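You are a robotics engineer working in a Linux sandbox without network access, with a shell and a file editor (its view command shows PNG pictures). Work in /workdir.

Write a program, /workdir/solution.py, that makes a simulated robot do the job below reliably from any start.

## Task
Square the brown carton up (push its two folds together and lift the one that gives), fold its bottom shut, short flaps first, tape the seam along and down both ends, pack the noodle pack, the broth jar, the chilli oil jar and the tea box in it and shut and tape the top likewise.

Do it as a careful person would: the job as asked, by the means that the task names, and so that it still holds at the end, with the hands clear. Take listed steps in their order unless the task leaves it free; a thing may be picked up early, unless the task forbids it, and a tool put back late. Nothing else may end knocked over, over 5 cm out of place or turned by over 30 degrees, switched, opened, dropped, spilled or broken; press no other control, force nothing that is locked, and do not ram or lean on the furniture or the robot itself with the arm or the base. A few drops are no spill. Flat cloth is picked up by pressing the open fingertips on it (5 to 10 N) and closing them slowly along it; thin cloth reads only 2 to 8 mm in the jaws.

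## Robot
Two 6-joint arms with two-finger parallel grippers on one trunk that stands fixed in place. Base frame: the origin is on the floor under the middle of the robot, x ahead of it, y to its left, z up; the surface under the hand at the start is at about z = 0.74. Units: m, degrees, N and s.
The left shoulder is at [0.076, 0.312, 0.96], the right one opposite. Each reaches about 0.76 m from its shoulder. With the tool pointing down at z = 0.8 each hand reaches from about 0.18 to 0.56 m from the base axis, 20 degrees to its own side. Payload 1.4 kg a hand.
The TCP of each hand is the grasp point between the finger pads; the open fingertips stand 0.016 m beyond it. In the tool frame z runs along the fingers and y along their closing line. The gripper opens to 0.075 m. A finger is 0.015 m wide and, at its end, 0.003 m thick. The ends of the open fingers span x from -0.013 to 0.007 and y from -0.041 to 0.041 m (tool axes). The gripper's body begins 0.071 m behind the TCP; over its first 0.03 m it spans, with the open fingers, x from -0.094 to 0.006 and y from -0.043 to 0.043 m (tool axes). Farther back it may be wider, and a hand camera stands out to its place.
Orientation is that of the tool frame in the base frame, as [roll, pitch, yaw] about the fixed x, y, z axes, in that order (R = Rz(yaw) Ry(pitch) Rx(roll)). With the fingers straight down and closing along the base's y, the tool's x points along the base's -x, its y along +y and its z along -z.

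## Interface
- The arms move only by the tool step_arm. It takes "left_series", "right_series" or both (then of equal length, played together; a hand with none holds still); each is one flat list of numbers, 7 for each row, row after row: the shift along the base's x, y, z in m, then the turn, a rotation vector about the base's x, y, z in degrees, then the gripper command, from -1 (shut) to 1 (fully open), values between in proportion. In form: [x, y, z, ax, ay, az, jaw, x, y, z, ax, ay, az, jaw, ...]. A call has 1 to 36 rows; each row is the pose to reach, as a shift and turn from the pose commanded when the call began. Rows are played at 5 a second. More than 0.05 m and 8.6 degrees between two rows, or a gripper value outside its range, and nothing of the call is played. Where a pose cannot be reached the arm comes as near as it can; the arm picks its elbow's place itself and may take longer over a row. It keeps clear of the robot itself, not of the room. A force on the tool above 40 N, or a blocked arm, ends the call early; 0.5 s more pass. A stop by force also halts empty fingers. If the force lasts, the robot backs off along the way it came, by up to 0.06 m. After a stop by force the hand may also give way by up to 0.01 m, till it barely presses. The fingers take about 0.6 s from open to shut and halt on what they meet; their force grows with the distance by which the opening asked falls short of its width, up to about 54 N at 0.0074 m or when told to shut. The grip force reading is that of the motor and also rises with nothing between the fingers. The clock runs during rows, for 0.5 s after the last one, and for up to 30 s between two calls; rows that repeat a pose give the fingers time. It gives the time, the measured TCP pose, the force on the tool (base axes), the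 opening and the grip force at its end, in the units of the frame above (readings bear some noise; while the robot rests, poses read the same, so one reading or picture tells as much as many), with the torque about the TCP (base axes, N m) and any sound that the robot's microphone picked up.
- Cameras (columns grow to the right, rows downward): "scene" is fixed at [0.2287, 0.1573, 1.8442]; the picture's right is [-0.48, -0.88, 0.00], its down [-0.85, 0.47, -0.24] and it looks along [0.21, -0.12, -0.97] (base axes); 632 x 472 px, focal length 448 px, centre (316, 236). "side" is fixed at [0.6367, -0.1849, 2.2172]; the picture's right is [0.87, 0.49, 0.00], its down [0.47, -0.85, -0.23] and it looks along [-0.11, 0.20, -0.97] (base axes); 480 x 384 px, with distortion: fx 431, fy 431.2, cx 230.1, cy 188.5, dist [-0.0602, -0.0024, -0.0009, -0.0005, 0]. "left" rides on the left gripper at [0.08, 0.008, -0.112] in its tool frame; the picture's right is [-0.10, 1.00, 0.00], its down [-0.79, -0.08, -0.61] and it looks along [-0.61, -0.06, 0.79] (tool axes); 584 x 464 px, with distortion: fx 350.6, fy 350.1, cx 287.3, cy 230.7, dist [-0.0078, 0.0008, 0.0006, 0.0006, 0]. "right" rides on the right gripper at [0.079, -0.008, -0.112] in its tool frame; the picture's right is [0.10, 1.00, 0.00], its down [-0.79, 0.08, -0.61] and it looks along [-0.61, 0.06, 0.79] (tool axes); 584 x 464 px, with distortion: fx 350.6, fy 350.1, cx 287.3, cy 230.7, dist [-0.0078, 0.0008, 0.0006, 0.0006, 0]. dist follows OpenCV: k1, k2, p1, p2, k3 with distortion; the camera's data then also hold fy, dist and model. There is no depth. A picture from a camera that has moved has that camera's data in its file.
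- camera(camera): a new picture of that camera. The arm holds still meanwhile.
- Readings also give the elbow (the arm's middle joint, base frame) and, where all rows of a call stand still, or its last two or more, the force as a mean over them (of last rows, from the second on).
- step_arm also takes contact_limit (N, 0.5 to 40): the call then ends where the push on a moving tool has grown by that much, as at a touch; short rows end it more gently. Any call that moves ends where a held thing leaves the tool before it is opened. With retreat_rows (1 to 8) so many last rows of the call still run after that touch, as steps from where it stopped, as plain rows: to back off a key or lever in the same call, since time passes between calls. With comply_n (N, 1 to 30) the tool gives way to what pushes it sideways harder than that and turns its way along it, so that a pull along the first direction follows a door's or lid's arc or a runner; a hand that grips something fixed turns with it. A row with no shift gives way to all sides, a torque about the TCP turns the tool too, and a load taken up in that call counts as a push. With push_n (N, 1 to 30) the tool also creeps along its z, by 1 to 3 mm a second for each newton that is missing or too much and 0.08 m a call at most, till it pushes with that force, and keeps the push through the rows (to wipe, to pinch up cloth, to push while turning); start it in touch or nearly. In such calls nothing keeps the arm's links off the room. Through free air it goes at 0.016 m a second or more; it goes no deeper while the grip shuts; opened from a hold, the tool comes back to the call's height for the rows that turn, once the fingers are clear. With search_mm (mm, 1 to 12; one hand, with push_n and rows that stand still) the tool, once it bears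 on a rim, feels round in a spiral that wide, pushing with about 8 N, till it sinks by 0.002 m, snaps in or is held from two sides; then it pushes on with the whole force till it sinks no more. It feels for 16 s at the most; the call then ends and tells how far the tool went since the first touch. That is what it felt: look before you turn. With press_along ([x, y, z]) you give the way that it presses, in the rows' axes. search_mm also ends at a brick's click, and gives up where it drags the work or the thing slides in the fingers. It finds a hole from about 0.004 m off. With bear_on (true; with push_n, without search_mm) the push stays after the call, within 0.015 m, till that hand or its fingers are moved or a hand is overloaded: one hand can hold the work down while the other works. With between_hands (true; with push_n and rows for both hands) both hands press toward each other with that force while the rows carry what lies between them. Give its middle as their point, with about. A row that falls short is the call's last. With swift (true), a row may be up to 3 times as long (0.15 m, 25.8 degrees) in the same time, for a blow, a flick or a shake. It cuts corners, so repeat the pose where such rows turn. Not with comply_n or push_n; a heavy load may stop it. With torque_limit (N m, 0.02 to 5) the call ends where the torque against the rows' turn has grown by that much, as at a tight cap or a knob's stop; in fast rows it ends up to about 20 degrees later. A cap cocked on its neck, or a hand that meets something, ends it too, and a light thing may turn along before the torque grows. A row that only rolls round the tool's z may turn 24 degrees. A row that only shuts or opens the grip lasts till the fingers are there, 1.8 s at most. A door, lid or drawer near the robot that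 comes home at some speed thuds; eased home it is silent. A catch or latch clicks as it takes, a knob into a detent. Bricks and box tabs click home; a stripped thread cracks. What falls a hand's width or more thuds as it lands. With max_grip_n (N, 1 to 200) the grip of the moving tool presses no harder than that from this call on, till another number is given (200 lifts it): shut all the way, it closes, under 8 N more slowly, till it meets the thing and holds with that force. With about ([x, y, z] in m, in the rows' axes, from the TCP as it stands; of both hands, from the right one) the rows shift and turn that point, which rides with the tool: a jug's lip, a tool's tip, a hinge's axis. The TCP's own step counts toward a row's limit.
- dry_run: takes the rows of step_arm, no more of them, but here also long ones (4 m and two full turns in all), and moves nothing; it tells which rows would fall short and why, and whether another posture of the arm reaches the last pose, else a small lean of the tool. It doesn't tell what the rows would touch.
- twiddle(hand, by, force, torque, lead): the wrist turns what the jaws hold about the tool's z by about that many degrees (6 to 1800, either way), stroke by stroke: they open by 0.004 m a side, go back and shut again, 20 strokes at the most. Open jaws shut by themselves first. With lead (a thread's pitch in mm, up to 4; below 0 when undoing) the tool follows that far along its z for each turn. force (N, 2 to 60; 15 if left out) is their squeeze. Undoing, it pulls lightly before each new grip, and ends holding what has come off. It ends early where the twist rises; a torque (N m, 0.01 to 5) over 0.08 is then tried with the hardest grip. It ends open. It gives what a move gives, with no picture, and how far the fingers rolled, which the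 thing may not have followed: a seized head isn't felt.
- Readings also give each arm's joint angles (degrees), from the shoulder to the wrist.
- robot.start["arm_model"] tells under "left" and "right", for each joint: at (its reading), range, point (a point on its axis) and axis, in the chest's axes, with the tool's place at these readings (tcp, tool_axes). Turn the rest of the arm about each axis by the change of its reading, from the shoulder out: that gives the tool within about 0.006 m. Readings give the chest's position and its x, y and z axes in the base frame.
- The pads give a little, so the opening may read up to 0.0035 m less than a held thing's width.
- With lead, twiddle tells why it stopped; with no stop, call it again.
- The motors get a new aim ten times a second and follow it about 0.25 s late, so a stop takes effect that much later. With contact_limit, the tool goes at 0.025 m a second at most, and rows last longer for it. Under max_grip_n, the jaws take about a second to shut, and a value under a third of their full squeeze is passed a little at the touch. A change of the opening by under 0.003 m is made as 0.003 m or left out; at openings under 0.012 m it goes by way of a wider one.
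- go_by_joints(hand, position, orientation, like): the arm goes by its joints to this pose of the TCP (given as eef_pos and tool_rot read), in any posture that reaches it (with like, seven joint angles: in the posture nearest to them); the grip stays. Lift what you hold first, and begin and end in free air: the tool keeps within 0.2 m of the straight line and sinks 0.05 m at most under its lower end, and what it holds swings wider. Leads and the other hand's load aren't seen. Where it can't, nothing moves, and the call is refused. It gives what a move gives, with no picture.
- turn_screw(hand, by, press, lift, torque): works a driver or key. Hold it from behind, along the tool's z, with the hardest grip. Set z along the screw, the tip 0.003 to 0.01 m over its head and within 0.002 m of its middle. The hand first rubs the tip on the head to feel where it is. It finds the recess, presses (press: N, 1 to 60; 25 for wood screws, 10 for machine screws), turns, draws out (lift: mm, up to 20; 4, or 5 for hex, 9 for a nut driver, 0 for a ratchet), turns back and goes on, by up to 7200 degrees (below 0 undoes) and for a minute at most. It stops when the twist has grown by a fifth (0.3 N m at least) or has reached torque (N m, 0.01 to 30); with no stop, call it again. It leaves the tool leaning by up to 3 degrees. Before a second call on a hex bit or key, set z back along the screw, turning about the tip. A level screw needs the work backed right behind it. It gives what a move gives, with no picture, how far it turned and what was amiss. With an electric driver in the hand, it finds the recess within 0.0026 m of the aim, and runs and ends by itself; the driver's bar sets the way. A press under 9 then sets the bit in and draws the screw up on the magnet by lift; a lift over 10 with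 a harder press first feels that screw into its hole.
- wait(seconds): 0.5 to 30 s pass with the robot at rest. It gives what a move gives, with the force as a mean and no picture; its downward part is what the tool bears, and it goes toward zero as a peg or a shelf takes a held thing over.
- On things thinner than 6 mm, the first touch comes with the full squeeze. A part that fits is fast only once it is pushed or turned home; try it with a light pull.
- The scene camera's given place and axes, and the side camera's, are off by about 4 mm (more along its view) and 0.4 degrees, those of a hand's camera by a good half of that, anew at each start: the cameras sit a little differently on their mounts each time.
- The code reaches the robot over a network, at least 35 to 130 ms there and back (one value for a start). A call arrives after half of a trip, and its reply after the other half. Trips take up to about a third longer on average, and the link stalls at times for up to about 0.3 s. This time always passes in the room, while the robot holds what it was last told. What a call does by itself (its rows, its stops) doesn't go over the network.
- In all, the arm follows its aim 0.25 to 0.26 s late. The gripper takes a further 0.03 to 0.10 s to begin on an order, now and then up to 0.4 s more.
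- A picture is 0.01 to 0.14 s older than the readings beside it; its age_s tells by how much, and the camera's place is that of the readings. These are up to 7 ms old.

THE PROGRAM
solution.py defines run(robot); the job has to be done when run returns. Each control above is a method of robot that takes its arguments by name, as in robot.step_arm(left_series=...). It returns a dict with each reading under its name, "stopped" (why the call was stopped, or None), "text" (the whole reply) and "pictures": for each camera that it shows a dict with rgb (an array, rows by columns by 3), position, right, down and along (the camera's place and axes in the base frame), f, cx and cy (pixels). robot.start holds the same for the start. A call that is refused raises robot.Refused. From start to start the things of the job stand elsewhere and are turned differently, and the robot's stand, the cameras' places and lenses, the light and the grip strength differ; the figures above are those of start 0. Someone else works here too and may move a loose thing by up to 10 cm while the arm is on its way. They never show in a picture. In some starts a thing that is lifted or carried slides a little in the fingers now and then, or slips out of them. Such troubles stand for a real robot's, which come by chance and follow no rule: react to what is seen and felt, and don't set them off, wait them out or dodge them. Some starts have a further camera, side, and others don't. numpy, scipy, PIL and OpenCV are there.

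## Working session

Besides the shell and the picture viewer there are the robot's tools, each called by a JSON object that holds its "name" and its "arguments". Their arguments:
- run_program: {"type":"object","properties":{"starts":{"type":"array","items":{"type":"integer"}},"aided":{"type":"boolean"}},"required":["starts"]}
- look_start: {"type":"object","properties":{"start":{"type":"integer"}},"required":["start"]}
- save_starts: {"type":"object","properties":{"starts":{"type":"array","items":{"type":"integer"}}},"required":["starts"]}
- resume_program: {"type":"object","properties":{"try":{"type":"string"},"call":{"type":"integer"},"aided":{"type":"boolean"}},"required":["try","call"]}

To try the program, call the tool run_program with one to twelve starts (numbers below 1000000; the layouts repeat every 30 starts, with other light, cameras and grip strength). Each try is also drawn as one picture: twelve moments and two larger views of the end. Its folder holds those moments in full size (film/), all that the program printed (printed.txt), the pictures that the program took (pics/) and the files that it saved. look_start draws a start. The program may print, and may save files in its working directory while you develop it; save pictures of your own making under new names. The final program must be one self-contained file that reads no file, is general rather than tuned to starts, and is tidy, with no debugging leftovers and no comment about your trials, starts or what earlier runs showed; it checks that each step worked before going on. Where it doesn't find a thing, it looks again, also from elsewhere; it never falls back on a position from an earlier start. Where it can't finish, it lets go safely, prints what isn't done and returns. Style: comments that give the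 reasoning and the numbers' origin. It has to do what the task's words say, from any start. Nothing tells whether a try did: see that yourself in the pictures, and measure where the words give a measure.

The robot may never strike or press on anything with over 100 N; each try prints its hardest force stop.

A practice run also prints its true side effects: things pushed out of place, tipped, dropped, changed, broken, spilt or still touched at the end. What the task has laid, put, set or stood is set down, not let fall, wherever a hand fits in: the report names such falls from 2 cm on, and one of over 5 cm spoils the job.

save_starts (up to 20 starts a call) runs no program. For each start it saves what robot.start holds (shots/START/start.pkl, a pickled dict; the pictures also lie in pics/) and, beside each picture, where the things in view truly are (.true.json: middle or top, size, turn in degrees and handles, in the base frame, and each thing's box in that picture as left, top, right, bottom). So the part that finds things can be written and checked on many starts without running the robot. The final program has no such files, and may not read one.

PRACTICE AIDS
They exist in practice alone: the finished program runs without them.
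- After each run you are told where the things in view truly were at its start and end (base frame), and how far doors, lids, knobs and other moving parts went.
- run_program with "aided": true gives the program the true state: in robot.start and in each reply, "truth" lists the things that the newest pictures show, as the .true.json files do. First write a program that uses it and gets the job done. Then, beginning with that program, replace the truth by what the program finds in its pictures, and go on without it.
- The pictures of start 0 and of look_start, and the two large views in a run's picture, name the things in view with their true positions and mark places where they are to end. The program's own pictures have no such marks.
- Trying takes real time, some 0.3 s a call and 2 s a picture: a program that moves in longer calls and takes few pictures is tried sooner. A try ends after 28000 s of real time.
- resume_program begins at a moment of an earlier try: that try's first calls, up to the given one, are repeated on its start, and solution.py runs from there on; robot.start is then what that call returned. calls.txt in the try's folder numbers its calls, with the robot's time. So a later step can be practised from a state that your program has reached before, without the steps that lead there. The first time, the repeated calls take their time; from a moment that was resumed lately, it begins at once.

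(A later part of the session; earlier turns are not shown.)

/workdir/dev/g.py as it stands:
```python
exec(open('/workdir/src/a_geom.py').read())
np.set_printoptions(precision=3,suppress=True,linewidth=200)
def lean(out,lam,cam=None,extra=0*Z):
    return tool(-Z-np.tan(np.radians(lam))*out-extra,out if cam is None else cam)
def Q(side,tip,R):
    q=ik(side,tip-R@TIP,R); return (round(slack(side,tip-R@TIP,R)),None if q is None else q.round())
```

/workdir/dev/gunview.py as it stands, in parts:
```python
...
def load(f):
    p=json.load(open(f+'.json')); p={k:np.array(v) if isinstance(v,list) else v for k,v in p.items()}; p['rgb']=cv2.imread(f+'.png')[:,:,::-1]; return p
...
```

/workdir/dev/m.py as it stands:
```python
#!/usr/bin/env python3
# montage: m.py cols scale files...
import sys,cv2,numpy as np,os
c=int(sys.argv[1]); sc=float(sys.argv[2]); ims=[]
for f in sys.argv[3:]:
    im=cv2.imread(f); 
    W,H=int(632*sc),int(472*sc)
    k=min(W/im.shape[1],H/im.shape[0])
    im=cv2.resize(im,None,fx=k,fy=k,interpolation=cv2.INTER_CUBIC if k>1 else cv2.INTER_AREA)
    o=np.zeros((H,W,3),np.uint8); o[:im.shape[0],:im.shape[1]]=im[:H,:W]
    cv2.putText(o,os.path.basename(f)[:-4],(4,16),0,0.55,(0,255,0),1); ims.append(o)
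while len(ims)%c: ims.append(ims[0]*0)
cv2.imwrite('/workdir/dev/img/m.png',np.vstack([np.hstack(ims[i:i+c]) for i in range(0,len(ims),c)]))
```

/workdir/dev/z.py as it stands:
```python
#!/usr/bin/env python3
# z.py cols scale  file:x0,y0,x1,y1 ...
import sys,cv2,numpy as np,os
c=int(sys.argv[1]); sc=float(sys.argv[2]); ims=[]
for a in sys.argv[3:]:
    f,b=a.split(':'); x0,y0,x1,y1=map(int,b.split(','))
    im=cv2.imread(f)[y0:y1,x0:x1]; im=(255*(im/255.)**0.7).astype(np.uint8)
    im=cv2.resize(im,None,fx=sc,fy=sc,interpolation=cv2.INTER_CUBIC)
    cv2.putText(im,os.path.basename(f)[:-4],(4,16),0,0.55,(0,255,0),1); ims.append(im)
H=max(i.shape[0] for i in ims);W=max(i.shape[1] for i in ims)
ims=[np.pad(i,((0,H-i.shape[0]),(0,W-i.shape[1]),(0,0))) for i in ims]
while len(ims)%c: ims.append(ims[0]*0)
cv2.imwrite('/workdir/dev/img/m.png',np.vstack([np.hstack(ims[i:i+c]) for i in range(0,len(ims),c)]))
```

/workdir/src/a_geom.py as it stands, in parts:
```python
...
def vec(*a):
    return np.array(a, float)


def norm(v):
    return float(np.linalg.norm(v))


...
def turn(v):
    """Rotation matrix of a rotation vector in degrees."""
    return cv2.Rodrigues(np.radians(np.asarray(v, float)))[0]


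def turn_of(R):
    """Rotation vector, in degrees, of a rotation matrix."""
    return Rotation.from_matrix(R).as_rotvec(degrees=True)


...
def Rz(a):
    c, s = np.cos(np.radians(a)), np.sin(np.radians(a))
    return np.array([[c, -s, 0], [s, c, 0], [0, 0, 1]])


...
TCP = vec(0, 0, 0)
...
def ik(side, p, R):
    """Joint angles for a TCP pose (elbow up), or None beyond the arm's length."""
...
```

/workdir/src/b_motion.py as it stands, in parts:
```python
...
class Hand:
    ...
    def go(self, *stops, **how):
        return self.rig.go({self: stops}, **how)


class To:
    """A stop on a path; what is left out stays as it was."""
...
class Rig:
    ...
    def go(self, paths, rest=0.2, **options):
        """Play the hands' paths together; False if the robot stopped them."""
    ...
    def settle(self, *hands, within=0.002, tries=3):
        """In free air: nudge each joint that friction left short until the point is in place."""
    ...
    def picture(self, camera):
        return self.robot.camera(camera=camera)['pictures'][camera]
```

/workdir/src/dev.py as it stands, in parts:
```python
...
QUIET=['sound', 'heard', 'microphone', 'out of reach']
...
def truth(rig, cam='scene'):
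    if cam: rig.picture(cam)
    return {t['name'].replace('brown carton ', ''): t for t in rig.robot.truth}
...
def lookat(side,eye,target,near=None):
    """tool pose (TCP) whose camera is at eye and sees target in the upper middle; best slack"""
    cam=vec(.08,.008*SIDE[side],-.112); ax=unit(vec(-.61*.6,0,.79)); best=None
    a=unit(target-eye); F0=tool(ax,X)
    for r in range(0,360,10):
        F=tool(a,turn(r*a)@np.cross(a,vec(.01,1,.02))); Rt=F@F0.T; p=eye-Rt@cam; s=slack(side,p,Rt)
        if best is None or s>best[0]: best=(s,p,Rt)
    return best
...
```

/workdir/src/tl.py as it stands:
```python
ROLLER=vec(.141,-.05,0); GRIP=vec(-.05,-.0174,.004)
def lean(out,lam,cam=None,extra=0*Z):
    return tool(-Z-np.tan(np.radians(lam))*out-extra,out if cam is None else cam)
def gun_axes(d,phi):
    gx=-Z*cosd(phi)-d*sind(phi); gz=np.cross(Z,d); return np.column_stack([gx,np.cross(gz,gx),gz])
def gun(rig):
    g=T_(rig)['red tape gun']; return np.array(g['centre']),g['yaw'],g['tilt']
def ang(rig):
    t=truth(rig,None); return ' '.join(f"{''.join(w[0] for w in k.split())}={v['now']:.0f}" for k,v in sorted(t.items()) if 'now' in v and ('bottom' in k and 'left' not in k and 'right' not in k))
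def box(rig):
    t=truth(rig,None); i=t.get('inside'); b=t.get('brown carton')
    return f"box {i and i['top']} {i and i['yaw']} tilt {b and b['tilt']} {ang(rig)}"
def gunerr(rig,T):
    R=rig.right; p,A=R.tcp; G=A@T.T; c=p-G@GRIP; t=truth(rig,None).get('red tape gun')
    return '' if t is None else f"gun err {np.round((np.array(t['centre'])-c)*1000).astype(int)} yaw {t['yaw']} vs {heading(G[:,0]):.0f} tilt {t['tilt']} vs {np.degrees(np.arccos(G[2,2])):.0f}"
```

{"name": "resume_program", "arguments": {"try": "runs/033_start0", "call": 159, "aided": true}}

```text
start 0: the program ran to its end; ended at 416 s after 50 calls; force stops 0; side effects: kit carton back bottom is still touched; kit gun is still touched; picture: runs/037_start0/film.png
truly, at the start (base frame, m): brown carton middle [0.494, 0.032, 0.742], turned -79.0 degrees; noodle pack middle [0.526, 0.315, 0.761], turned 98.0 degrees; brown carton inside top [0.455, 0.024, 0.813], turned -79.0 degrees; broth jar middle [0.611, -0.252, 0.773], turned -84.0 degrees; chilli oil jar middle [0.682, -0.185, 0.769], turned -12.0 degrees; tea box middle [0.739, 0.296, 0.77], turned -172.0 degrees; red tape gun middle [0.588, -0.437, 0.769], turned -8.0 degrees; brown carton right bottom flap middle [0.453, -0.16, 0.744], turned to -0.0 degrees (shut 90.0, open 0.0); brown carton back bottom flap middle [0.441, -0.121, 0.751], turned to 0.0 degrees (shut 90.0, open 0.0)
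truly, at the end (base frame, m): brown carton middle [0.455, -0.115, 0.856], turned -32.0 degrees; noodle pack middle [0.526, 0.315, 0.761], turned 98.0 degrees; brown carton inside top [0.493, -0.054, 0.896], turned -32.0 degrees; broth jar middle [0.611, -0.252, 0.773], turned -84.0 degrees; chilli oil jar middle [0.682, -0.185, 0.769], turned -12.0 degrees; tea box middle [0.739, 0.296, 0.77], turned -172.0 degrees; brown carton back bottom flap middle [0.518, -0.027, 0.902], turned to 90.4 degrees (shut 90.0, open 0.0); brown carton back wall middle [0.537, 0.003, 0.856], turned to 92.6 degrees (shut 90.0, open 0.0); red tape gun middle [0.337, 0.054, 0.988], turned -38.0 degrees; brown carton left bottom flap middle [0.43, -0.016, 0.896], turned to 94.1 degrees (shut 90.0, open 0.0); brown carton front bottom flap middle [0.474, -0.085, 0.902], turned to 90.4 degrees (shut 90.0, open 0.0); brown carton right bottom flap middle [0.561, -0.095, 0.896], turned to 92.8 degrees (shut 90.0, open 0.0); brown carton left wall middle [0.401, 0.004, 0.856], turned to 87.4 degrees (shut 90.0, open 0.0); brown carton back top flap middle [0.536, 0.003, 0.775], turned to 1.1 degrees (shut 90.0, open 0.0); brown carton right wall middle [0.59, -0.116, 0.856], turned to 87.4 degrees (shut 90.0, open 0.0); brown carton left top flap middle [0.401, 0.004, 0.779], turned to -0.3 degrees (shut 90.0, open 0.0)
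truly, parts that move: brown carton right bottom flap turns from 90 (shut) to 0 (open) degrees: -0 at the start, -0 to 93.4 on the way, 92.8 at the end; brown carton back bottom flap turns from 90 (shut) to 0 (open) degrees: 0 at the start, 0 to 90.4 on the way, 90.4 at the end; brown carton back wall turns from 90 (shut) to 0 (open) degrees: 92.8 at the start, 92.6 to 92.8 on the way, 92.6 at the end; brown carton left bottom flap turns from 90 (shut) to 0 (open) degrees: 94.1 at the start, 94.1 to 102.1 on the way, 94.1 at the end; brown carton right wall turns from 90 (shut) to 0 (open) degrees: 87.2 at the start, 87.2 to 87.4 on the way, 87.4 at the end; brown carton front bottom flap turns from 90 (shut) to 0 (open) degrees: 53.1 at the start, 53.1 to 90.7 on the way, 90.4 at the end; brown carton left wall turns from 90 (shut) to 0 (open) degrees: 87.2 at the start, 87.2 to 87.4 on the way, 87.4 at the end; brown carton back top flap turns from 90 (shut) to 0 (open) degrees: -0.6 at the start, -0.6 to 1.1 on the way, 1.1 at the end
[ 0.484 -0.053  0.902] 145.0
(169) hold |l [ 0.457 -0.033  0.907] e[-2  3  1] F[  1.6  -0.6 -17.2]
box [0.486, -0.052, 0.896] -35.0 tilt 90 bbf=89 fbf=90 gun err [-6 -2 -7] yaw -160.0 vs -37 tilt 88 vs 90
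== checkpoint hold call 170 t=357
wall -131,1,-46 F8,0,-0   box [0.486, -0.052, 0.896] -35.0 tilt 90 bbf=89 fbf=90  [-2 -9 -6] yaw
up -129,-1,-33 F7,1,-1  | up -129,-1,-26 F7,2,-0  | up -129,3,-9 F8,1,-0 R | up -129,3,1 F7,1,1  | hop -113,-2,23 F-0,1,0  | land -111,-7,14 F-0,1,-10   box [0.486, -0.052, 0.896] -35.0 tilt 90 bbf=89 fbf=91  [-5 -3 -3] yaw
top -110,-6,15 F1,2,-10  | top -87,-2,14 F1,2,-10  | top -71,-1,15 F1,2,-10  | top -51,-2,14 F1,2,-10  | == checkpoint half call 182 t=375
L -51,-1,14 F0,2,-10   box [0.486, -0.051, 0.896] -35.0 tilt 90 bbf=90 fbf=91  [-5 -5 -3] yaw
top -34,6,17 F0,1,-10 R SNAP| top -17,6,20 F0,1,-10 R | top -1,4,21 F0,1,-10 R | top 17,2,23 F-0,2,-11 R | top 37,4,24 F-1,3,-11 R | top 58,14,24 F2,-2,-7 R | top 76,4,22 F0,-2,-10  | top 83,-5,21 F0,-2,-10 R | top 92,-12,21 F1,-2,-10  |  92,-12,21 F1,-2,-10   box [0.486, -0.051, 0.896] -35.0 tilt 90 bbf=90 fbf=90  [ 2 -5 -7] yaw
== checkpoint top call 193 t=396
edge 100,-13,21 F1,-0,-9  | edge 112,-6,22 F1,-0,-8  | edge 144,-10,-30 F0,-3,-1 R |  144,-10,-30 F0,-3,-1 R  box [0.486, -0.051, 0.896] -35.0 tilt 90 bbf=90 fbf=90  [  1  -5 -11] 
under 126,-18,-7 F0,-0,1  | down 114,-14,6 F-8,0,-0  | down 111,-5,-6 F-9,1,-1 R | down 111,-2,-21 F-9,2,-1  | down 111,2,-32 F-8,2,-2 R | down 111,1,-48 F-8,2,-2  |  111,1,-48 F-8,2,-2   box [0.493, -0.054, 0.896] -32.0 tilt 90 bbf=90 fbf=90  [ -2  -1 -11] 
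== checkpoint down call 203 t=409
phi54 109,4,-47 F-4,2,-1  | phi46 107,6,-44 F-5,2,-1  | phi38 107,10,-41 F-6,3,-1  SNAP| off 137,9,-43 F-0,1,-0   box [0.493, -0.054, 0.896] -32.0 tilt 90 bbf=90 fbf=90  [ -1  -6 -13] 
== checkpoint cut call 209 t=415
slack
```

```bash
cd /workdir && ls runs/037_start0/ runs/037_start0/film | head -60
```

```text
runs/037_start0/:
c0162_scene.jpg
c0170_scene.jpg
c0182_left.jpg
c0193_scene.jpg
c0203_scene.jpg
c0208_scene.jpg
c0209_left.jpg
calls.txt
ck_cut.pkl
ck_down.pkl
ck_half.pkl
ck_hold.pkl
ck_top.pkl
film
film.png
log.pkl
pics
printed.txt
solution.py

runs/037_start0/film:
00_337s.png
01_337s.png
02_337s.png
03_346s.png
04_357s.png
05_381s.png
06_381s.png
07_397s.png
08_409s.png
09_416s.png
10_416s.png
11_416s.png
```

View /workdir/runs/037_start0/film.png

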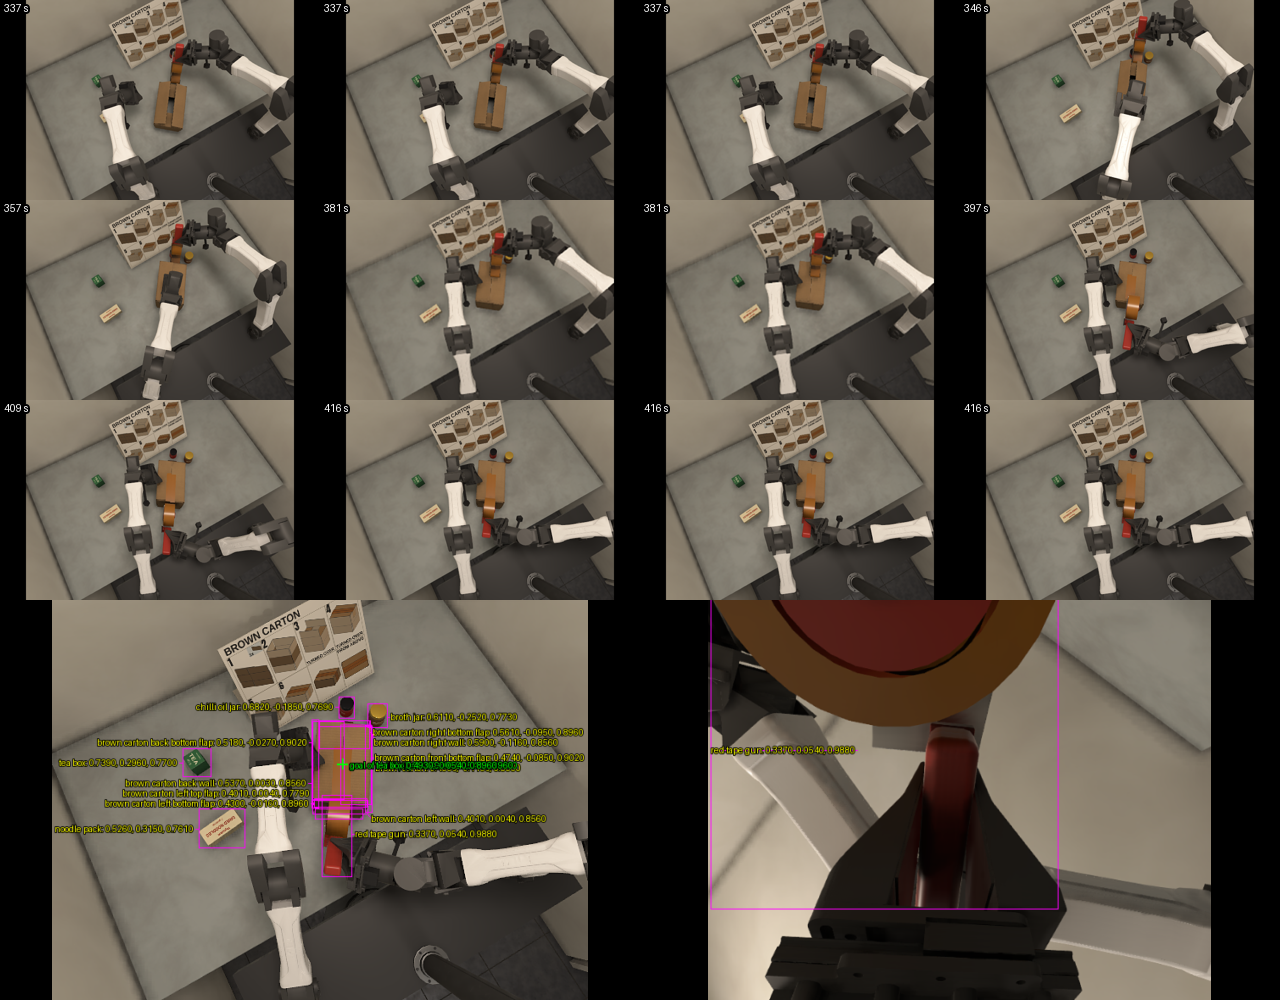

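```bash
cd /workdir && python3 dev/z.py 3 3.2 runs/037_start0/c0193_scene.jpg:280,110,400,290 runs/037_start0/c0203_scene.jpg:280,110,400,290 runs/037_start0/c0208_scene.jpg:280,110,400,290 && cp dev/img/m.png dev/img/a.png && python3 dev/m.py 2 1 runs/037_start0/c0182_left.jpg runs/037_start0/c0209_left.jpg; python3 - <<'EOF'
import pickle
for n,name,k,e in pickle.load(open('/workdir/runs/037_start0/log.pkl','rb')):
    h=[l for l in e['text'].split('\n') if 'heard' in l]
    if h: print(n,h)
EOF
```

```text
174 ['heard: rip']
184 ['heard: snap, rip']
185 ['heard: rip']
186 ['heard: rip']
187 ['heard: rip']
188 ['heard: rip']
189 ['heard: rip']
191 ['heard: rip']
196 ['heard: rip']
199 ['heard: rip']
201 ['heard: rip']
206 ['heard: snap']
```

View /workdir/dev/img/a.png

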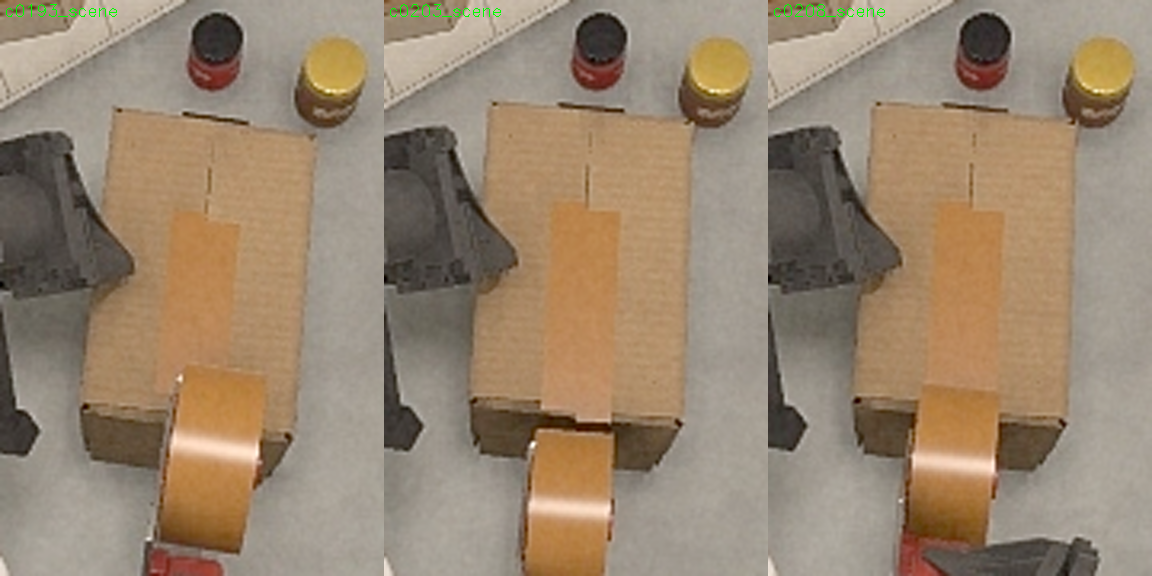

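View /workdir/dev/img/m.png

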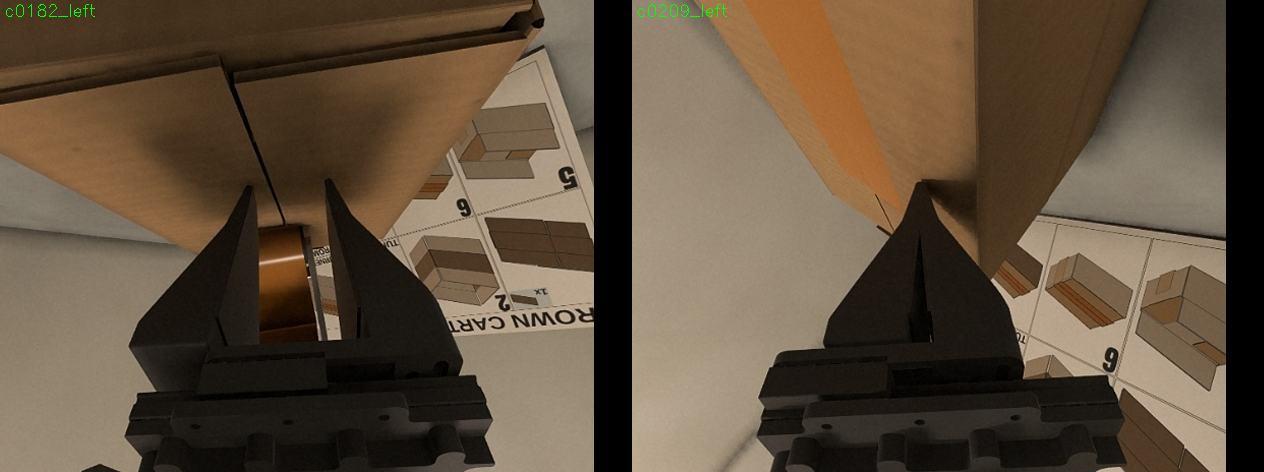

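```bash
cd /workdir && cat runs/034_start0/printed.txt | cut -c1-130 | head -40; cat src/t4.py; ls runs/034_start0/*.jpg runs/035_start0/*.jpg
```

```text
(168) wall s-0.131 l0.000 z-0.052 F[ 5.7 -0.2  0.9] box [0.384, 0.014, 0.896] -36.0 tilt 90 bbf=89 fbf=90 gun err [-3 -7 -7] yaw
  (169) heard: rip
(169) up s-0.131 l0.002 z-0.032 F[ 5.9 -0.8  2.4] box [0.384, 0.014, 0.896] -36.0 tilt 90 bbf=89 fbf=90 gun err [-4 -7 -7] yaw
  (170) heard: rip
(170) up s-0.131 l0.003 z-0.011 F[5.5 0.3 1.9] box [0.384, 0.014, 0.896] -36.0 tilt 90 bbf=89 fbf=90 gun err [-3 -7 -7] yaw
(171) up s-0.131 l0.003 z0.002 F[5.3 0.3 1.7] box [0.384, 0.014, 0.896] -36.0 tilt 90 bbf=89 fbf=90 gun err [-3 -7 -7] yaw
  (172) heard: rip
(172) corner30 s-0.127 l0.002 z0.010 F[ 4.7  0.7 -1.9] box [0.384, 0.014, 0.896] -36.0 tilt 90 bbf=89 fbf=90 gun err [-3 -7 -6] ya
(173) corner60 s-0.127 l0.000 z0.009 F[ 4.4 -0.2 -2.5] box [0.384, 0.014, 0.896] -36.0 tilt 90 bbf=89 fbf=90 gun err [-4 -6 -6] ya
(174) corner90 s-0.132 l-0.014 z-0.004 F[ 2.   2.2 -3. ] box [0.384, 0.014, 0.896] -36.0 tilt 90 bbf=89 fbf=90 gun err [-4 -5 -6] 
(175) top s-0.130 l-0.020 z-0.017 F[ 5.9 -0.9  0.4] box [0.384, 0.014, 0.896] -36.0 tilt 90 bbf=89 fbf=90 gun err [-3 -7 -6] yaw
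(176) top s-0.126 l-0.019 z-0.014 F[ 8.4 -1.2  1.1] box [0.384, 0.014, 0.896] -36.0 tilt 90 bbf=89 fbf=90 gun err [-2 -8 -7] yaw
(177) top s-0.120 l-0.022 z-0.011 F[10.7 -1.6  1.2] box [0.383, 0.013, 0.896] -36.0 tilt 90 bbf=89 fbf=90 gun err [-1 -9 -7] yaw
== checkpoint half call 180 t=363
  (181) heard: snap
(181) Lfree s-0.004 l-0.036 z-0.027 F[ 0.2 -1.8  0.7] box None None tilt 90 bbf=89 fbf=90 gun err [-5 -5 -7] yaw
slack 
def main(rig, extra):
    L,R=rig.left,rig.right; C,d,T=extra; n=np.cross(d,Z); T_(rig,'scene')
    P=lambda s,z:C+s*d+z*Z
    def rep(tag):
        a=R.at-C; f=R.force; print(f'({rig.robot.n}) {tag} s{a@d:.3f} l{a@n:.3f} z{a[2]:.3f} F{np.round([f@d,f@n,f[2]],1)}',box(rig),gunerr(rig,T)[:22])
    R.go(To(P(-.124,-.05),speed=.03),To(push=5*d),rest=1); rep('wall')
    for z in (-.03,-.01,.002):
        R.go(To(P(-.124,z),push=5*d+Z,speed=.03),rest=.4); rep('up')
    for a in (30,60,90):
        R.go(To(P(-.112-.0125*cosd(a),.002+.0125*sind(a)),push=5*(d*cosd(a)-Z*sind(a))+(d*sind(a)+Z*cosd(a)),speed=.03),rest=.4); rep(f'corner{a}')
    for s in (-.09,-.06,-.03):
        R.go(To(P(s,.0145),push=-6*Z+2*d,speed=.03),rest=.4); rep('top')
    rig.picture('left'); rig.picture('scene'); rig.picture('side'); checkpoint(rig,'half',(C,d,T))
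    L.go(To(push=0*Z),To(L.aim+.05*Z+.04*d,speed=.04),rest=1); rep('Lfree'); rig.picture('left'); rig.picture('scene'); rig.picture('side')
runs/034_start0/c0167_scene.jpg
runs/034_start0/c0178_left.jpg
runs/034_start0/c0179_scene.jpg
runs/034_start0/c0180_side.jpg
runs/034_start0/c0182_left.jpg
runs/034_start0/c0183_scene.jpg
runs/034_start0/c0184_side.jpg
runs/035_start0/c0167_scene.jpg
runs/035_start0/c0177_left.jpg
runs/035_start0/c0184_scene.jpg
runs/035_start0/c0197_scene.jpg
runs/035_start0/c0203_scene.jpg
runs/035_start0/c0204_left.jpg
```

```bash
cd /workdir && cat > src/t8.py <<'EOF'
def look(rig,h,eye,tgt,up=.08):
    s,p,Rt=lookat(h.side,eye,tgt); pt=h.point; h.point=TCP
    h.go(To(p+up*Z,Rt,jaw=1,by_joints=True),To(p),rest=.4); rig.picture(h.side); h.go(To(p+up*Z)); h.point=pt
def main(rig, extra):
    L,R=rig.left,rig.right; C,d,T=extra; n=np.cross(d,Z); C=vec(.493,-.054,.902)
    R.go(To(R.aim+.01*d+.1*Z),To(vec(.42,-.3,.97),gun_axes(Rz(-20)@d,50)@T))
    L.go(To(push=0*Z),To(L.aim+.08*Z))
    rig.picture('scene'); rig.picture('side')
    look(rig,L,C+.02*d+.08*n+.26*Z,C-.07*d)
    look(rig,L,C+.27*d+.03*n+.16*Z,C+.11*d-.02*Z,.03)
    look(rig,L,C-.1*d+.24*n+.12*Z,C-.12*d,.05)
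EOF
./mk tl.py,t8.py 037 cut && python3 dev/stub.py | tail -3
```

```text
resume 037_start0 209
slack 210l:-90 213l:-90 215l:-90 216l:2 219l:-90 221l:-90
```

```bash
cd /workdir && cat > src/t8.py <<'EOF'
def look(rig,h,eye,tgt,up=.04):
    s,p,Rt=lookat(h.side,eye,tgt); pt=h.point; h.point=TCP
    h.go(To(p,Rt,jaw=1,by_joints=True),rest=.4); rig.picture(h.side); h.point=pt
def main(rig, extra):
    L,R=rig.left,rig.right; C,d,T=extra; n=np.cross(d,Z); C=vec(.493,-.054,.902)
    R.go(To(R.aim+.01*d+.1*Z),To(vec(.42,-.3,.97),gun_axes(Rz(-20)@d,50)@T))
    L.go(To(push=0*Z),To(L.aim+.05*Z+.03*d))
    look(rig,L,vec(.40,.06,1.14),C-.03*d)
    rig.picture('scene'); rig.picture('side')
    look(rig,L,vec(.24,.12,1.02),C+.11*d-.02*Z)
    look(rig,L,vec(.45,.22,1.04),C-.12*d)
EOF
./mk tl.py,t8.py 037 cut && python3 dev/stub.py | tail -3
```

```text
resume 037_start0 209
slack 
```

{"name": "resume_program", "arguments": {"try": "runs/037_start0", "call": 209, "aided": true}}

```text
start 0: the program ran to its end; ended at 437 s after 10 calls; force stops 0; side effects: kit gun is still touched; picture: runs/038_start0/film.png
truly, at the start (base frame, m): brown carton middle [0.494, 0.032, 0.742], turned -79.0 degrees; noodle pack middle [0.526, 0.315, 0.761], turned 98.0 degrees; brown carton inside top [0.455, 0.024, 0.813], turned -79.0 degrees; broth jar middle [0.611, -0.252, 0.773], turned -84.0 degrees; chilli oil jar middle [0.682, -0.185, 0.769], turned -12.0 degrees; tea box middle [0.739, 0.296, 0.77], turned -172.0 degrees; red tape gun middle [0.588, -0.437, 0.769], turned -8.0 degrees; brown carton right bottom flap middle [0.453, -0.16, 0.744], turned to -0.0 degrees (shut 90.0, open 0.0); brown carton back bottom flap middle [0.441, -0.121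, 0.751], turned to 0.0 degrees (shut 90.0, open 0.0)
truly, at the end (base frame, m): brown carton middle [0.454, -0.115, 0.856], turned -32.0 degrees; noodle pack middle [0.526, 0.315, 0.761], turned 98.0 degrees; brown carton inside top [0.492, -0.054, 0.896], turned -32.0 degrees; broth jar middle [0.611, -0.252, 0.773], turned -84.0 degrees; chilli oil jar middle [0.682, -0.185, 0.769], turned -12.0 degrees; tea box middle [0.739, 0.296, 0.77], turned -172.0 degrees; red tape gun middle [0.374, -0.236, 1.091], turned -55.0 degrees; brown carton back bottom flap middle [0.517, -0.026, 0.902], turned to 90.4 degrees (shut 90.0, open 0.0); brown carton left bottom flap middle [0.43, -0.016, 0.896], turned to 94.1 degrees (shut 90.0, open 0.0); brown carton back wall middle [0.536, 0.004, 0.856], turned to 92.6 degrees (shut 90.0, open 0.0); brown carton left wall middle [0.4, 0.004, 0.856], turned to 87.4 degrees (shut 90.0, open 0.0); brown carton front bottom flap middle [0.473, -0.084, 0.902], turned to 90.4 degrees (shut 90.0, open 0.0); brown carton right bottom flap middle [0.56, -0.095, 0.897], turned to 92.8 degrees (shut 90.0, open 0.0); brown carton back top flap middle [0.535, 0.003, 0.775], turned to 1.1 degrees (shut 90.0, open 0.0); brown carton left top flap middle [0.4, 0.004, 0.779], turned to -0.3 degrees (shut 90.0, open 0.0); brown carton right wall middle [0.59, -0.115, 0.856], turned to 87.4 degrees (shut 90.0, open 0.0)
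truly, parts that move: brown carton right bottom flap turns from 90 (shut) to 0 (open) degrees: -0 at the start, -0 to 93.4 on the way, 92.8 at the end; brown carton back bottom flap turns from 90 (shut) to 0 (open) degrees: 0 at the start, 0 to 90.4 on the way, 90.4 at the end; brown carton back wall turns from 90 (shut) to 0 (open) degrees: 92.8 at the start, 92.6 to 92.8 on the way, 92.6 at the end; brown carton left bottom flap turns from 90 (shut) to 0 (open) degrees: 94.1 at the start, 94.1 to 102.1 on the way, 94.1 at the end; brown carton right wall turns from 90 (shut) to 0 (open) degrees: 87.2 at the start, 87.2 to 87.4 on the way, 87.4 at the end; brown carton front bottom flap turns from 90 (shut) to 0 (open) degrees: 53.1 at the start, 53.1 to 90.7 on the way, 90.4 at the end; brown carton left wall turns from 90 (shut) to 0 (open) degrees: 87.2 at the start, 87.2 to 87.4 on the way, 87.4 at the end; brown carton back top flap turns from 90 (shut) to 0 (open) degrees: -0.6 at the start, -0.6 to 1.1 on the way, 1.1 at the end
slack
```

```bash
cd /workdir && ls runs/038_start0/*.jpg; python3 dev/m.py 3 .95 runs/038_start0/*left.jpg
```

```text
runs/038_start0/c0213_left.jpg
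runs/038_start0/c0214_scene.jpg
runs/038_start0/c0215_side.jpg
runs/038_start0/c0217_left.jpg
runs/038_start0/c0219_left.jpg
```

View /workdir/dev/img/m.png

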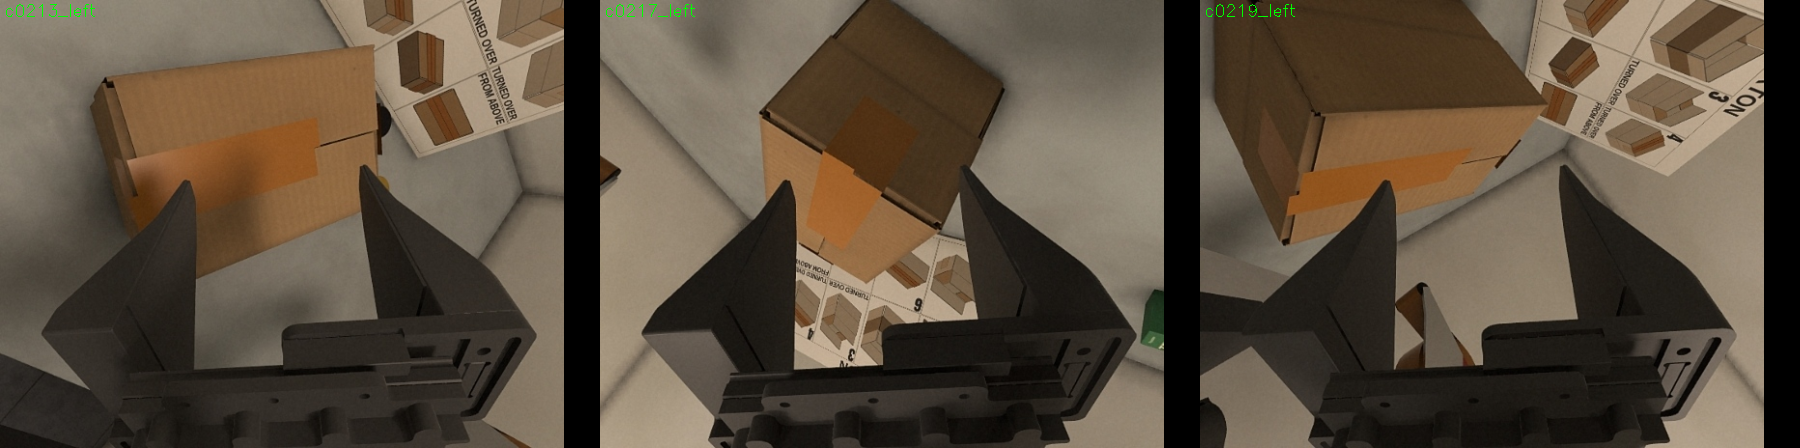

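```bash
cd /workdir
cat > src/t9.py <<'EOF'
def main(rig, extra):
    L,R=rig.left,rig.right; C,d,T=extra; n=np.cross(d,Z); ez=.007
    P=lambda s,z:C+s*d+z*Z
    def rep(tag,full=False):
        a=R.at-C; f=R.force; t=rig.reading['text']; print(f"{tag}{a@d*1e3:.0f},{a@n*1e3:.0f},{a[2]*1e3:.0f} F{f@d:.1f},{f[2]:.1f}"+' R'*t.count(' rip')+' SNAP'*('snap' in t),end='\n' if full else '|')
    def roll(p,normal,F,phi=None,speed=.03):
        f=R.force; f=f-(f@normal)*normal; f*=min(1,4/norm(f))
        return R.go(To(p+normal*((R.at-p)@normal),None if phi is None else gun_axes(d,phi)@T,push=F*normal+f,speed=speed,spin=20),rest=.2)
    for F in (2,3.5):
        R.go(To(P(-.15,-.05))); rig.settle(R)
        R.go(To(P(-.129,-.055+ez),speed=.03),To(push=F*d),rest=.6); rep('wall ')
        for z in (-.035,-.02,-.008): roll(P(0,z+ez),d,F); rep('')
        s0=(R.at-C)@d
        while z<.02:
            z+=.004; roll(P(0,z+ez),d,F); rep('')
            if (R.at-C)@d>s0+.003: break
        p=R.at
        for fd,fz in ((4,3),(7,6),(8,6),(9,6),(10,6),(11,6)):
            R.go(To(p,push=fd*d-fz*Z,time=.4),rest=.2); rep('n ')
            if (R.at-p)@d>.012: break
        s=(R.at-C)@d
        for s in np.arange(s+.015,-.045,.015): roll(P(s,0),-Z,10); rep('t ')
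        R.go(To(R.at,push=0*Z),To(R.at+.05*Z-.03*d,speed=.06),To(P(-.19,.04))); rep('off ',1)
        rig.picture('left')
    truth(rig); print(box(rig))
QUIET[:]=['out of reach']
EOF
./mk tl.py,t9.py 037 hold && python3 dev/stub.py | tail -1
```

```text
resume 037_start0 170
slack 180r:10 192r:10
```

{"name": "resume_program", "arguments": {"try": "runs/037_start0", "call": 170, "aided": true}}

```text
start 0: the program ran to its end; ended at 409 s after 35 calls; force stops 0; side effects: kit gun is still touched; kit carton back bottom is still touched; picture: runs/039_start0/film.png
truly, at the start (base frame, m): brown carton middle [0.494, 0.032, 0.742], turned -79.0 degrees; noodle pack middle [0.526, 0.315, 0.761], turned 98.0 degrees; brown carton inside top [0.455, 0.024, 0.813], turned -79.0 degrees; broth jar middle [0.611, -0.252, 0.773], turned -84.0 degrees; chilli oil jar middle [0.682, -0.185, 0.769], turned -12.0 degrees; tea box middle [0.739, 0.296, 0.77], turned -172.0 degrees; red tape gun middle [0.588, -0.437, 0.769], turned -8.0 degrees; brown carton right bottom flap middle [0.453, -0.16, 0.744], turned to -0.0 degrees (shut 90.0, open 0.0); brown carton back bottom flap middle [0.441, -0.121, 0.751], turned to 0.0 degrees (shut 90.0, open 0.0)
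truly, at the end (base frame, m): brown carton middle [0.336, 0.051, 0.856], turned -68.0 degrees; noodle pack middle [0.526, 0.315, 0.761], turned 98.0 degrees; brown carton inside top [0.402, 0.078, 0.896], turned -68.0 degrees; broth jar middle [0.611, -0.252, 0.773], turned -84.0 degrees; chilli oil jar middle [0.682, -0.185, 0.769], turned -12.0 degrees; tea box middle [0.739, 0.296, 0.77], turned -172.0 degrees; brown carton right bottom flap middle [0.431, 0.008, 0.897], turned to 92.3 degrees (shut 90.0, open 0.0); red tape gun middle [0.665, -0.166, 1.124], turned 91.0 degrees; brown carton right wall middle [0.445, -0.025, 0.856], turned to 89.6 degrees (shut 90.0, open 0.0); brown carton back bottom flap middle [0.441, 0.093, 0.921], turned to 58.4 degrees (shut 90.0, open 0.0); brown carton front bottom flap middle [0.362, 0.062, 0.923], turned to 53.3 degrees (shut 90.0, open 0.0); brown carton back wall middle [0.469, 0.105, 0.856], turned to 90.4 degrees (shut 90.0, open 0.0); brown carton right top flap middle [0.445, -0.025, 0.779], turned to 1.0 degrees (shut 90.0, open 0.0); brown carton left bottom flap middle [0.373, 0.149, 0.896], turned to 93.8 degrees (shut 90.0, open 0.0); brown carton left wall middle [0.36, 0.182, 0.856], turned to 89.6 degrees (shut 90.0, open 0.0); brown carton left top flap middle [0.36, 0.182, 0.779], turned to -0.3 degrees (shut 90.0, open 0.0)
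truly, parts that move: brown carton right bottom flap turns from 90 (shut) to 0 (open) degrees: -0 at the start, -0 to 92.5 on the way, 92.3 at the end; brown carton back bottom flap turns from 90 (shut) to 0 (open) degrees: 0 at the start, 0 to 88.9 on the way, 58.4 at the end; brown carton back wall turns from 90 (shut) to 0 (open) degrees: 92.8 at the start, 90.3 to 92.8 on the way, 90.4 at the end; brown carton left bottom flap turns from 90 (shut) to 0 (open) degrees: 94.1 at the start, 93.8 to 94.2 on the way, 93.8 at the end; brown carton right wall turns from 90 (shut) to 0 (open) degrees: 87.2 at the start, 87.2 to 89.7 on the way, 89.6 at the end; brown carton front bottom flap turns from 90 (shut) to 0 (open) degrees: 53.1 at the start, 53.1 to 90.5 on the way, 53.3 at the end; brown carton left wall turns from 90 (shut) to 0 (open) degrees: 87.2 at the start, 87.2 to 89.7 on the way, 89.6 at the end; brown carton back top flap turns from 90 (shut) to 0 (open) degrees: -0.6 at the start, -1.2 to 0.7 on the way, -1 at the end
wall -140,-0,-44 F2.7,-0.7|-140,-1,-28 F1.5,-1.1|-140,-0,-13 F1.6,-1.3|-140,-1,-2 F1.7,-1.3|-140,1,0 F1.6,-0.7|-136,5,8 F1.5,-0.4|n -133,4,7 F3.7,-2.9 R|n -128,2,5 F7.2,-5.7|n -127,3,6 F8.2,-5.6|  (183) STOP stopped in row 3 (right hand): the arm was blocked; the commanded pose is now the measured one
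n -135,1,5 F0.3,-4.4|n -68,-21,-26 F7.3,-1.2 R|t 28,-67,-97 F1.3,2.0 SNAP|off -189,6,46 F1.5,-0.2
wall -76,1,-61 F-0.1,2.8|-33,-7,-31 F1.0,2.2|-10,-11,-21 F2.4,2.5|8,-11,-7 F2.7,1.9|20,-9,-4 F4.1,2.8|  (197) right hand out of reach, : row 1 (row 1: the arm would meet the other arm; short by 0.022 m and 3.0 degrees)
n 19,-9,-4 F0.3,-4.4|  (198) right hand out of reach, : row 1 (row 1: the arm would meet the other arm; short by 0.023 m and 6.0 degrees)
n 19,-9,-4 F0.3,-4.4|  (199) right hand out of reach, : row 1 (row 1: the arm would meet the other arm; short by 0.025 m and 7.0 degrees)
n 19,-9,-4 F0.3,-4.4|  (200) right hand out of reach, : row 1 (row 1: the arm would meet the other arm; short by 0.019 m and 5.0 degrees)
n 19,-9,-4 F0.3,-4.4|  (201) right hand out of reach, : row 1 (row 1: the arm would meet the other arm; short by 0.016 m and 4.0 degrees)
n 19,-9,-4 F0.3,-4.4|  (202) right hand out of reach, : row 1 (row 1: the arm would meet the other arm; short by 0.018 m and 5.0 degrees)
n 19,-9,-4 F0.3,-4.4|off -165,31,88 F-7.1,-4.4 R
box [0.402, 0.078, 0.896] -68.0 tilt 90 bbf=58 fbf=53
slack 185r:-2 202r:-90
```

```bash
cd /workdir && cat > dev/lag.py <<'EOF'
import sys,pickle; exec(open('/workdir/dev/g.py').read())
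d,ck,side=sys.argv[1],sys.argv[2],'right'
st=pickle.load(open(ck,'rb')); p,R=st[1][side]['cmd']
for n,name,k,e in pickle.load(open(d+'/log.pkl','rb')):
    if n<=st[0] or name!='step_arm' or side+'_series' not in k: continue
    a=np.array(k[side+'_series']).reshape(-1,7)[-1]; p=p+a[:3]; R=turn(a[3:6])@R
    pm=np.array(e[side+'_eef_pos']); Rm=Rotation.from_euler('xyz',e[side+'_tool_rot'],degrees=True).as_matrix()
    print(n,round(norm(p-pm)*1000),round(norm(turn_of(R@Rm.T)),1),np.round(ik(side,p,R)-ik(side,pm,Rm),1),e[side+'_contact_force'],(e['stopped'] or '')[:30])
    if e['stopped']: break
EOF
python3 dev/lag.py runs/039_start0 runs/037_start0/ck_hold.pkl | tail -5;  python3 dev/lag.py runs/037_start0 runs/037_start0/ck_hold.pkl | sed -n '1p;7,9p;14,15p;18p;26,28p'
```

```text
179 30 5.0 [ 0.8 -0.4 -2.2 -1.3 -3.3  1.4] [-9.1, -1.7, -9.1] 
180 33 9.5 [ 1.6  0.6 -0.9  4.2 -3.8  4.7] [-5.2, -3.2, -5.4] 
181 69 20.7 [ 2.4  1.4  1.2  9.5 -6.8  8. ] [-4.6, -5.5, -2.4] 
182 78 23.5 [ 2.7  1.4  1.4 10.9 -8.   9. ] [5.1, -6.5, 2.9] 
183 92 27.7 [  3.2   1.4   1.7  12.2 -10.3  10.9] [1.3, 0.4, -0.7] stopped in row 3 (right hand):
171 75 19.0 [  2.9  -2.6   0.8   6.3 -10.7  10.3] [13.7, -4.5, -4.9] 
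177 32 5.2 [ 0.4  1.   1.7  3.   1.8 -1.1] [7.8, 0.4, 7.2] 
178 33 4.2 [ 1.   0.8  2.9  0.9  1.1 -0.9] [5.9, -2.6, 7.5] 
179 38 6.4 [ 1.1  1.1  2.1  3.3  0.3 -0.2] [5.4, -2.2, 7.1] 
186 58 11.0 [0.5 0.9 2.6 6.9 0.2 1.6] [4.4, 1.9, 7.3] 
187 60 11.4 [ 0.5  1.2  2.5  7.1 -0.5  2.8] [4.6, 1.4, 6.6] 
190 70 11.6 [ 0.1  2.4  2.9  7.3 -0.4  6.9] [1.4, 0.4, 9.3] 
199 45 12.1 [-3.3  0.1  0.8 -1.4  6.3 -8.2] [-8.9, 5.1, 0.0] 
200 42 10.8 [-3.1  0.2  0.5 -1.5  5.8 -7.2] [-7.9, 5.2, 1.2] 
201 38 9.5 [-2.8  0.4  0.7 -2.8  5.  -6.8] [-6.9, 3.7, 0.4] 
```

```bash
cd /workdir
cat > src/t9.py <<'EOF'
def main(rig, extra):
    L,R=rig.left,rig.right; C,d,T=extra; n=np.cross(d,Z); ez=.007
    P=lambda s,z:C+s*d+z*Z
    def rep(tag,full=False):
        a=R.at-C; f=R.force; t=rig.reading['text']; print(f"{tag}{a@d*1e3:.0f},{a@n*1e3:.0f},{a[2]*1e3:.0f} F{f@d:.1f},{f[2]:.1f}"+' R'*t.count(' rip')+' SNAP'*('snap' in t),end='\n' if full else '|')
    def roll(p,normal,F,phi=None,speed=.03):
        f=R.force; f=f-(f@normal)*normal; f*=min(1,4/norm(f))
        return R.go(To(p+normal*((R.at-p)@normal),None if phi is None else gun_axes(d,phi)@T,push=F*normal+f,speed=speed,spin=20),rest=.2)
    R.go(To(P(-.136,-.055+ez),speed=.03),To(push=4*d),rest=.6); rep('wall ')
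    for z in (-.04,-.03,-.02,-.01): roll(P(0,z+ez),d,4); rep('')
    roll(P(0,z+ez),d,1.8); rep('light '); s0=(R.at-C)@d
    while z<.02:
        z+=.004; roll(P(0,z+ez),d,1.8); rep('')
        if (R.at-C)@d>s0+.003: break
    p=R.at
    R.go(To(p,push=4*d-3*Z,time=.4),rest=.2); rep('n ')
    R.go(To(p,push=0*Z,time=.4),To(p+.008*Z,time=.4),rest=.2); rep('lift ')
    R.go(To(p+.008*Z+.011*d,time=.6),rest=.2); rep('fwd ')
    R.go(To(p+.003*Z+.011*d,push=-7*Z),rest=.2); rep('land ',1)
    s=(R.at-C)@d
    for s in np.arange(s+.008,-.08,.008): roll(P(s,0),-Z,7); rep('t ')
    p=R.at; R.go(To(p,push=0*Z),To(p+.008*Z,time=.4),To(p+.008*Z+.025*d,speed=.03),rest=.2); rep('jump ')
    R.go(To(p+.025*d,push=-7*Z),rest=.2); rep('land '); s=(R.at-C)@d
    for s in np.arange(s+.008,-.028,.008): roll(P(s,0),-Z,7); rep('t ')
    R.go(To(R.at,push=0*Z),To(R.at+.05*Z-.03*d,speed=.06),To(P(-.19,.04))); rep('off ',1)
    L.go(To(push=0*Z),To(L.aim+.08*Z+.03*d),rest=.6); rig.picture('left'); truth(rig); print(box(rig))
QUIET[:]=['out of reach']
EOF
./mk tl.py,t9.py 037 hold && python3 dev/stub.py | tail -1
```

```text
resume 037_start0 170
slack 183r:10
```

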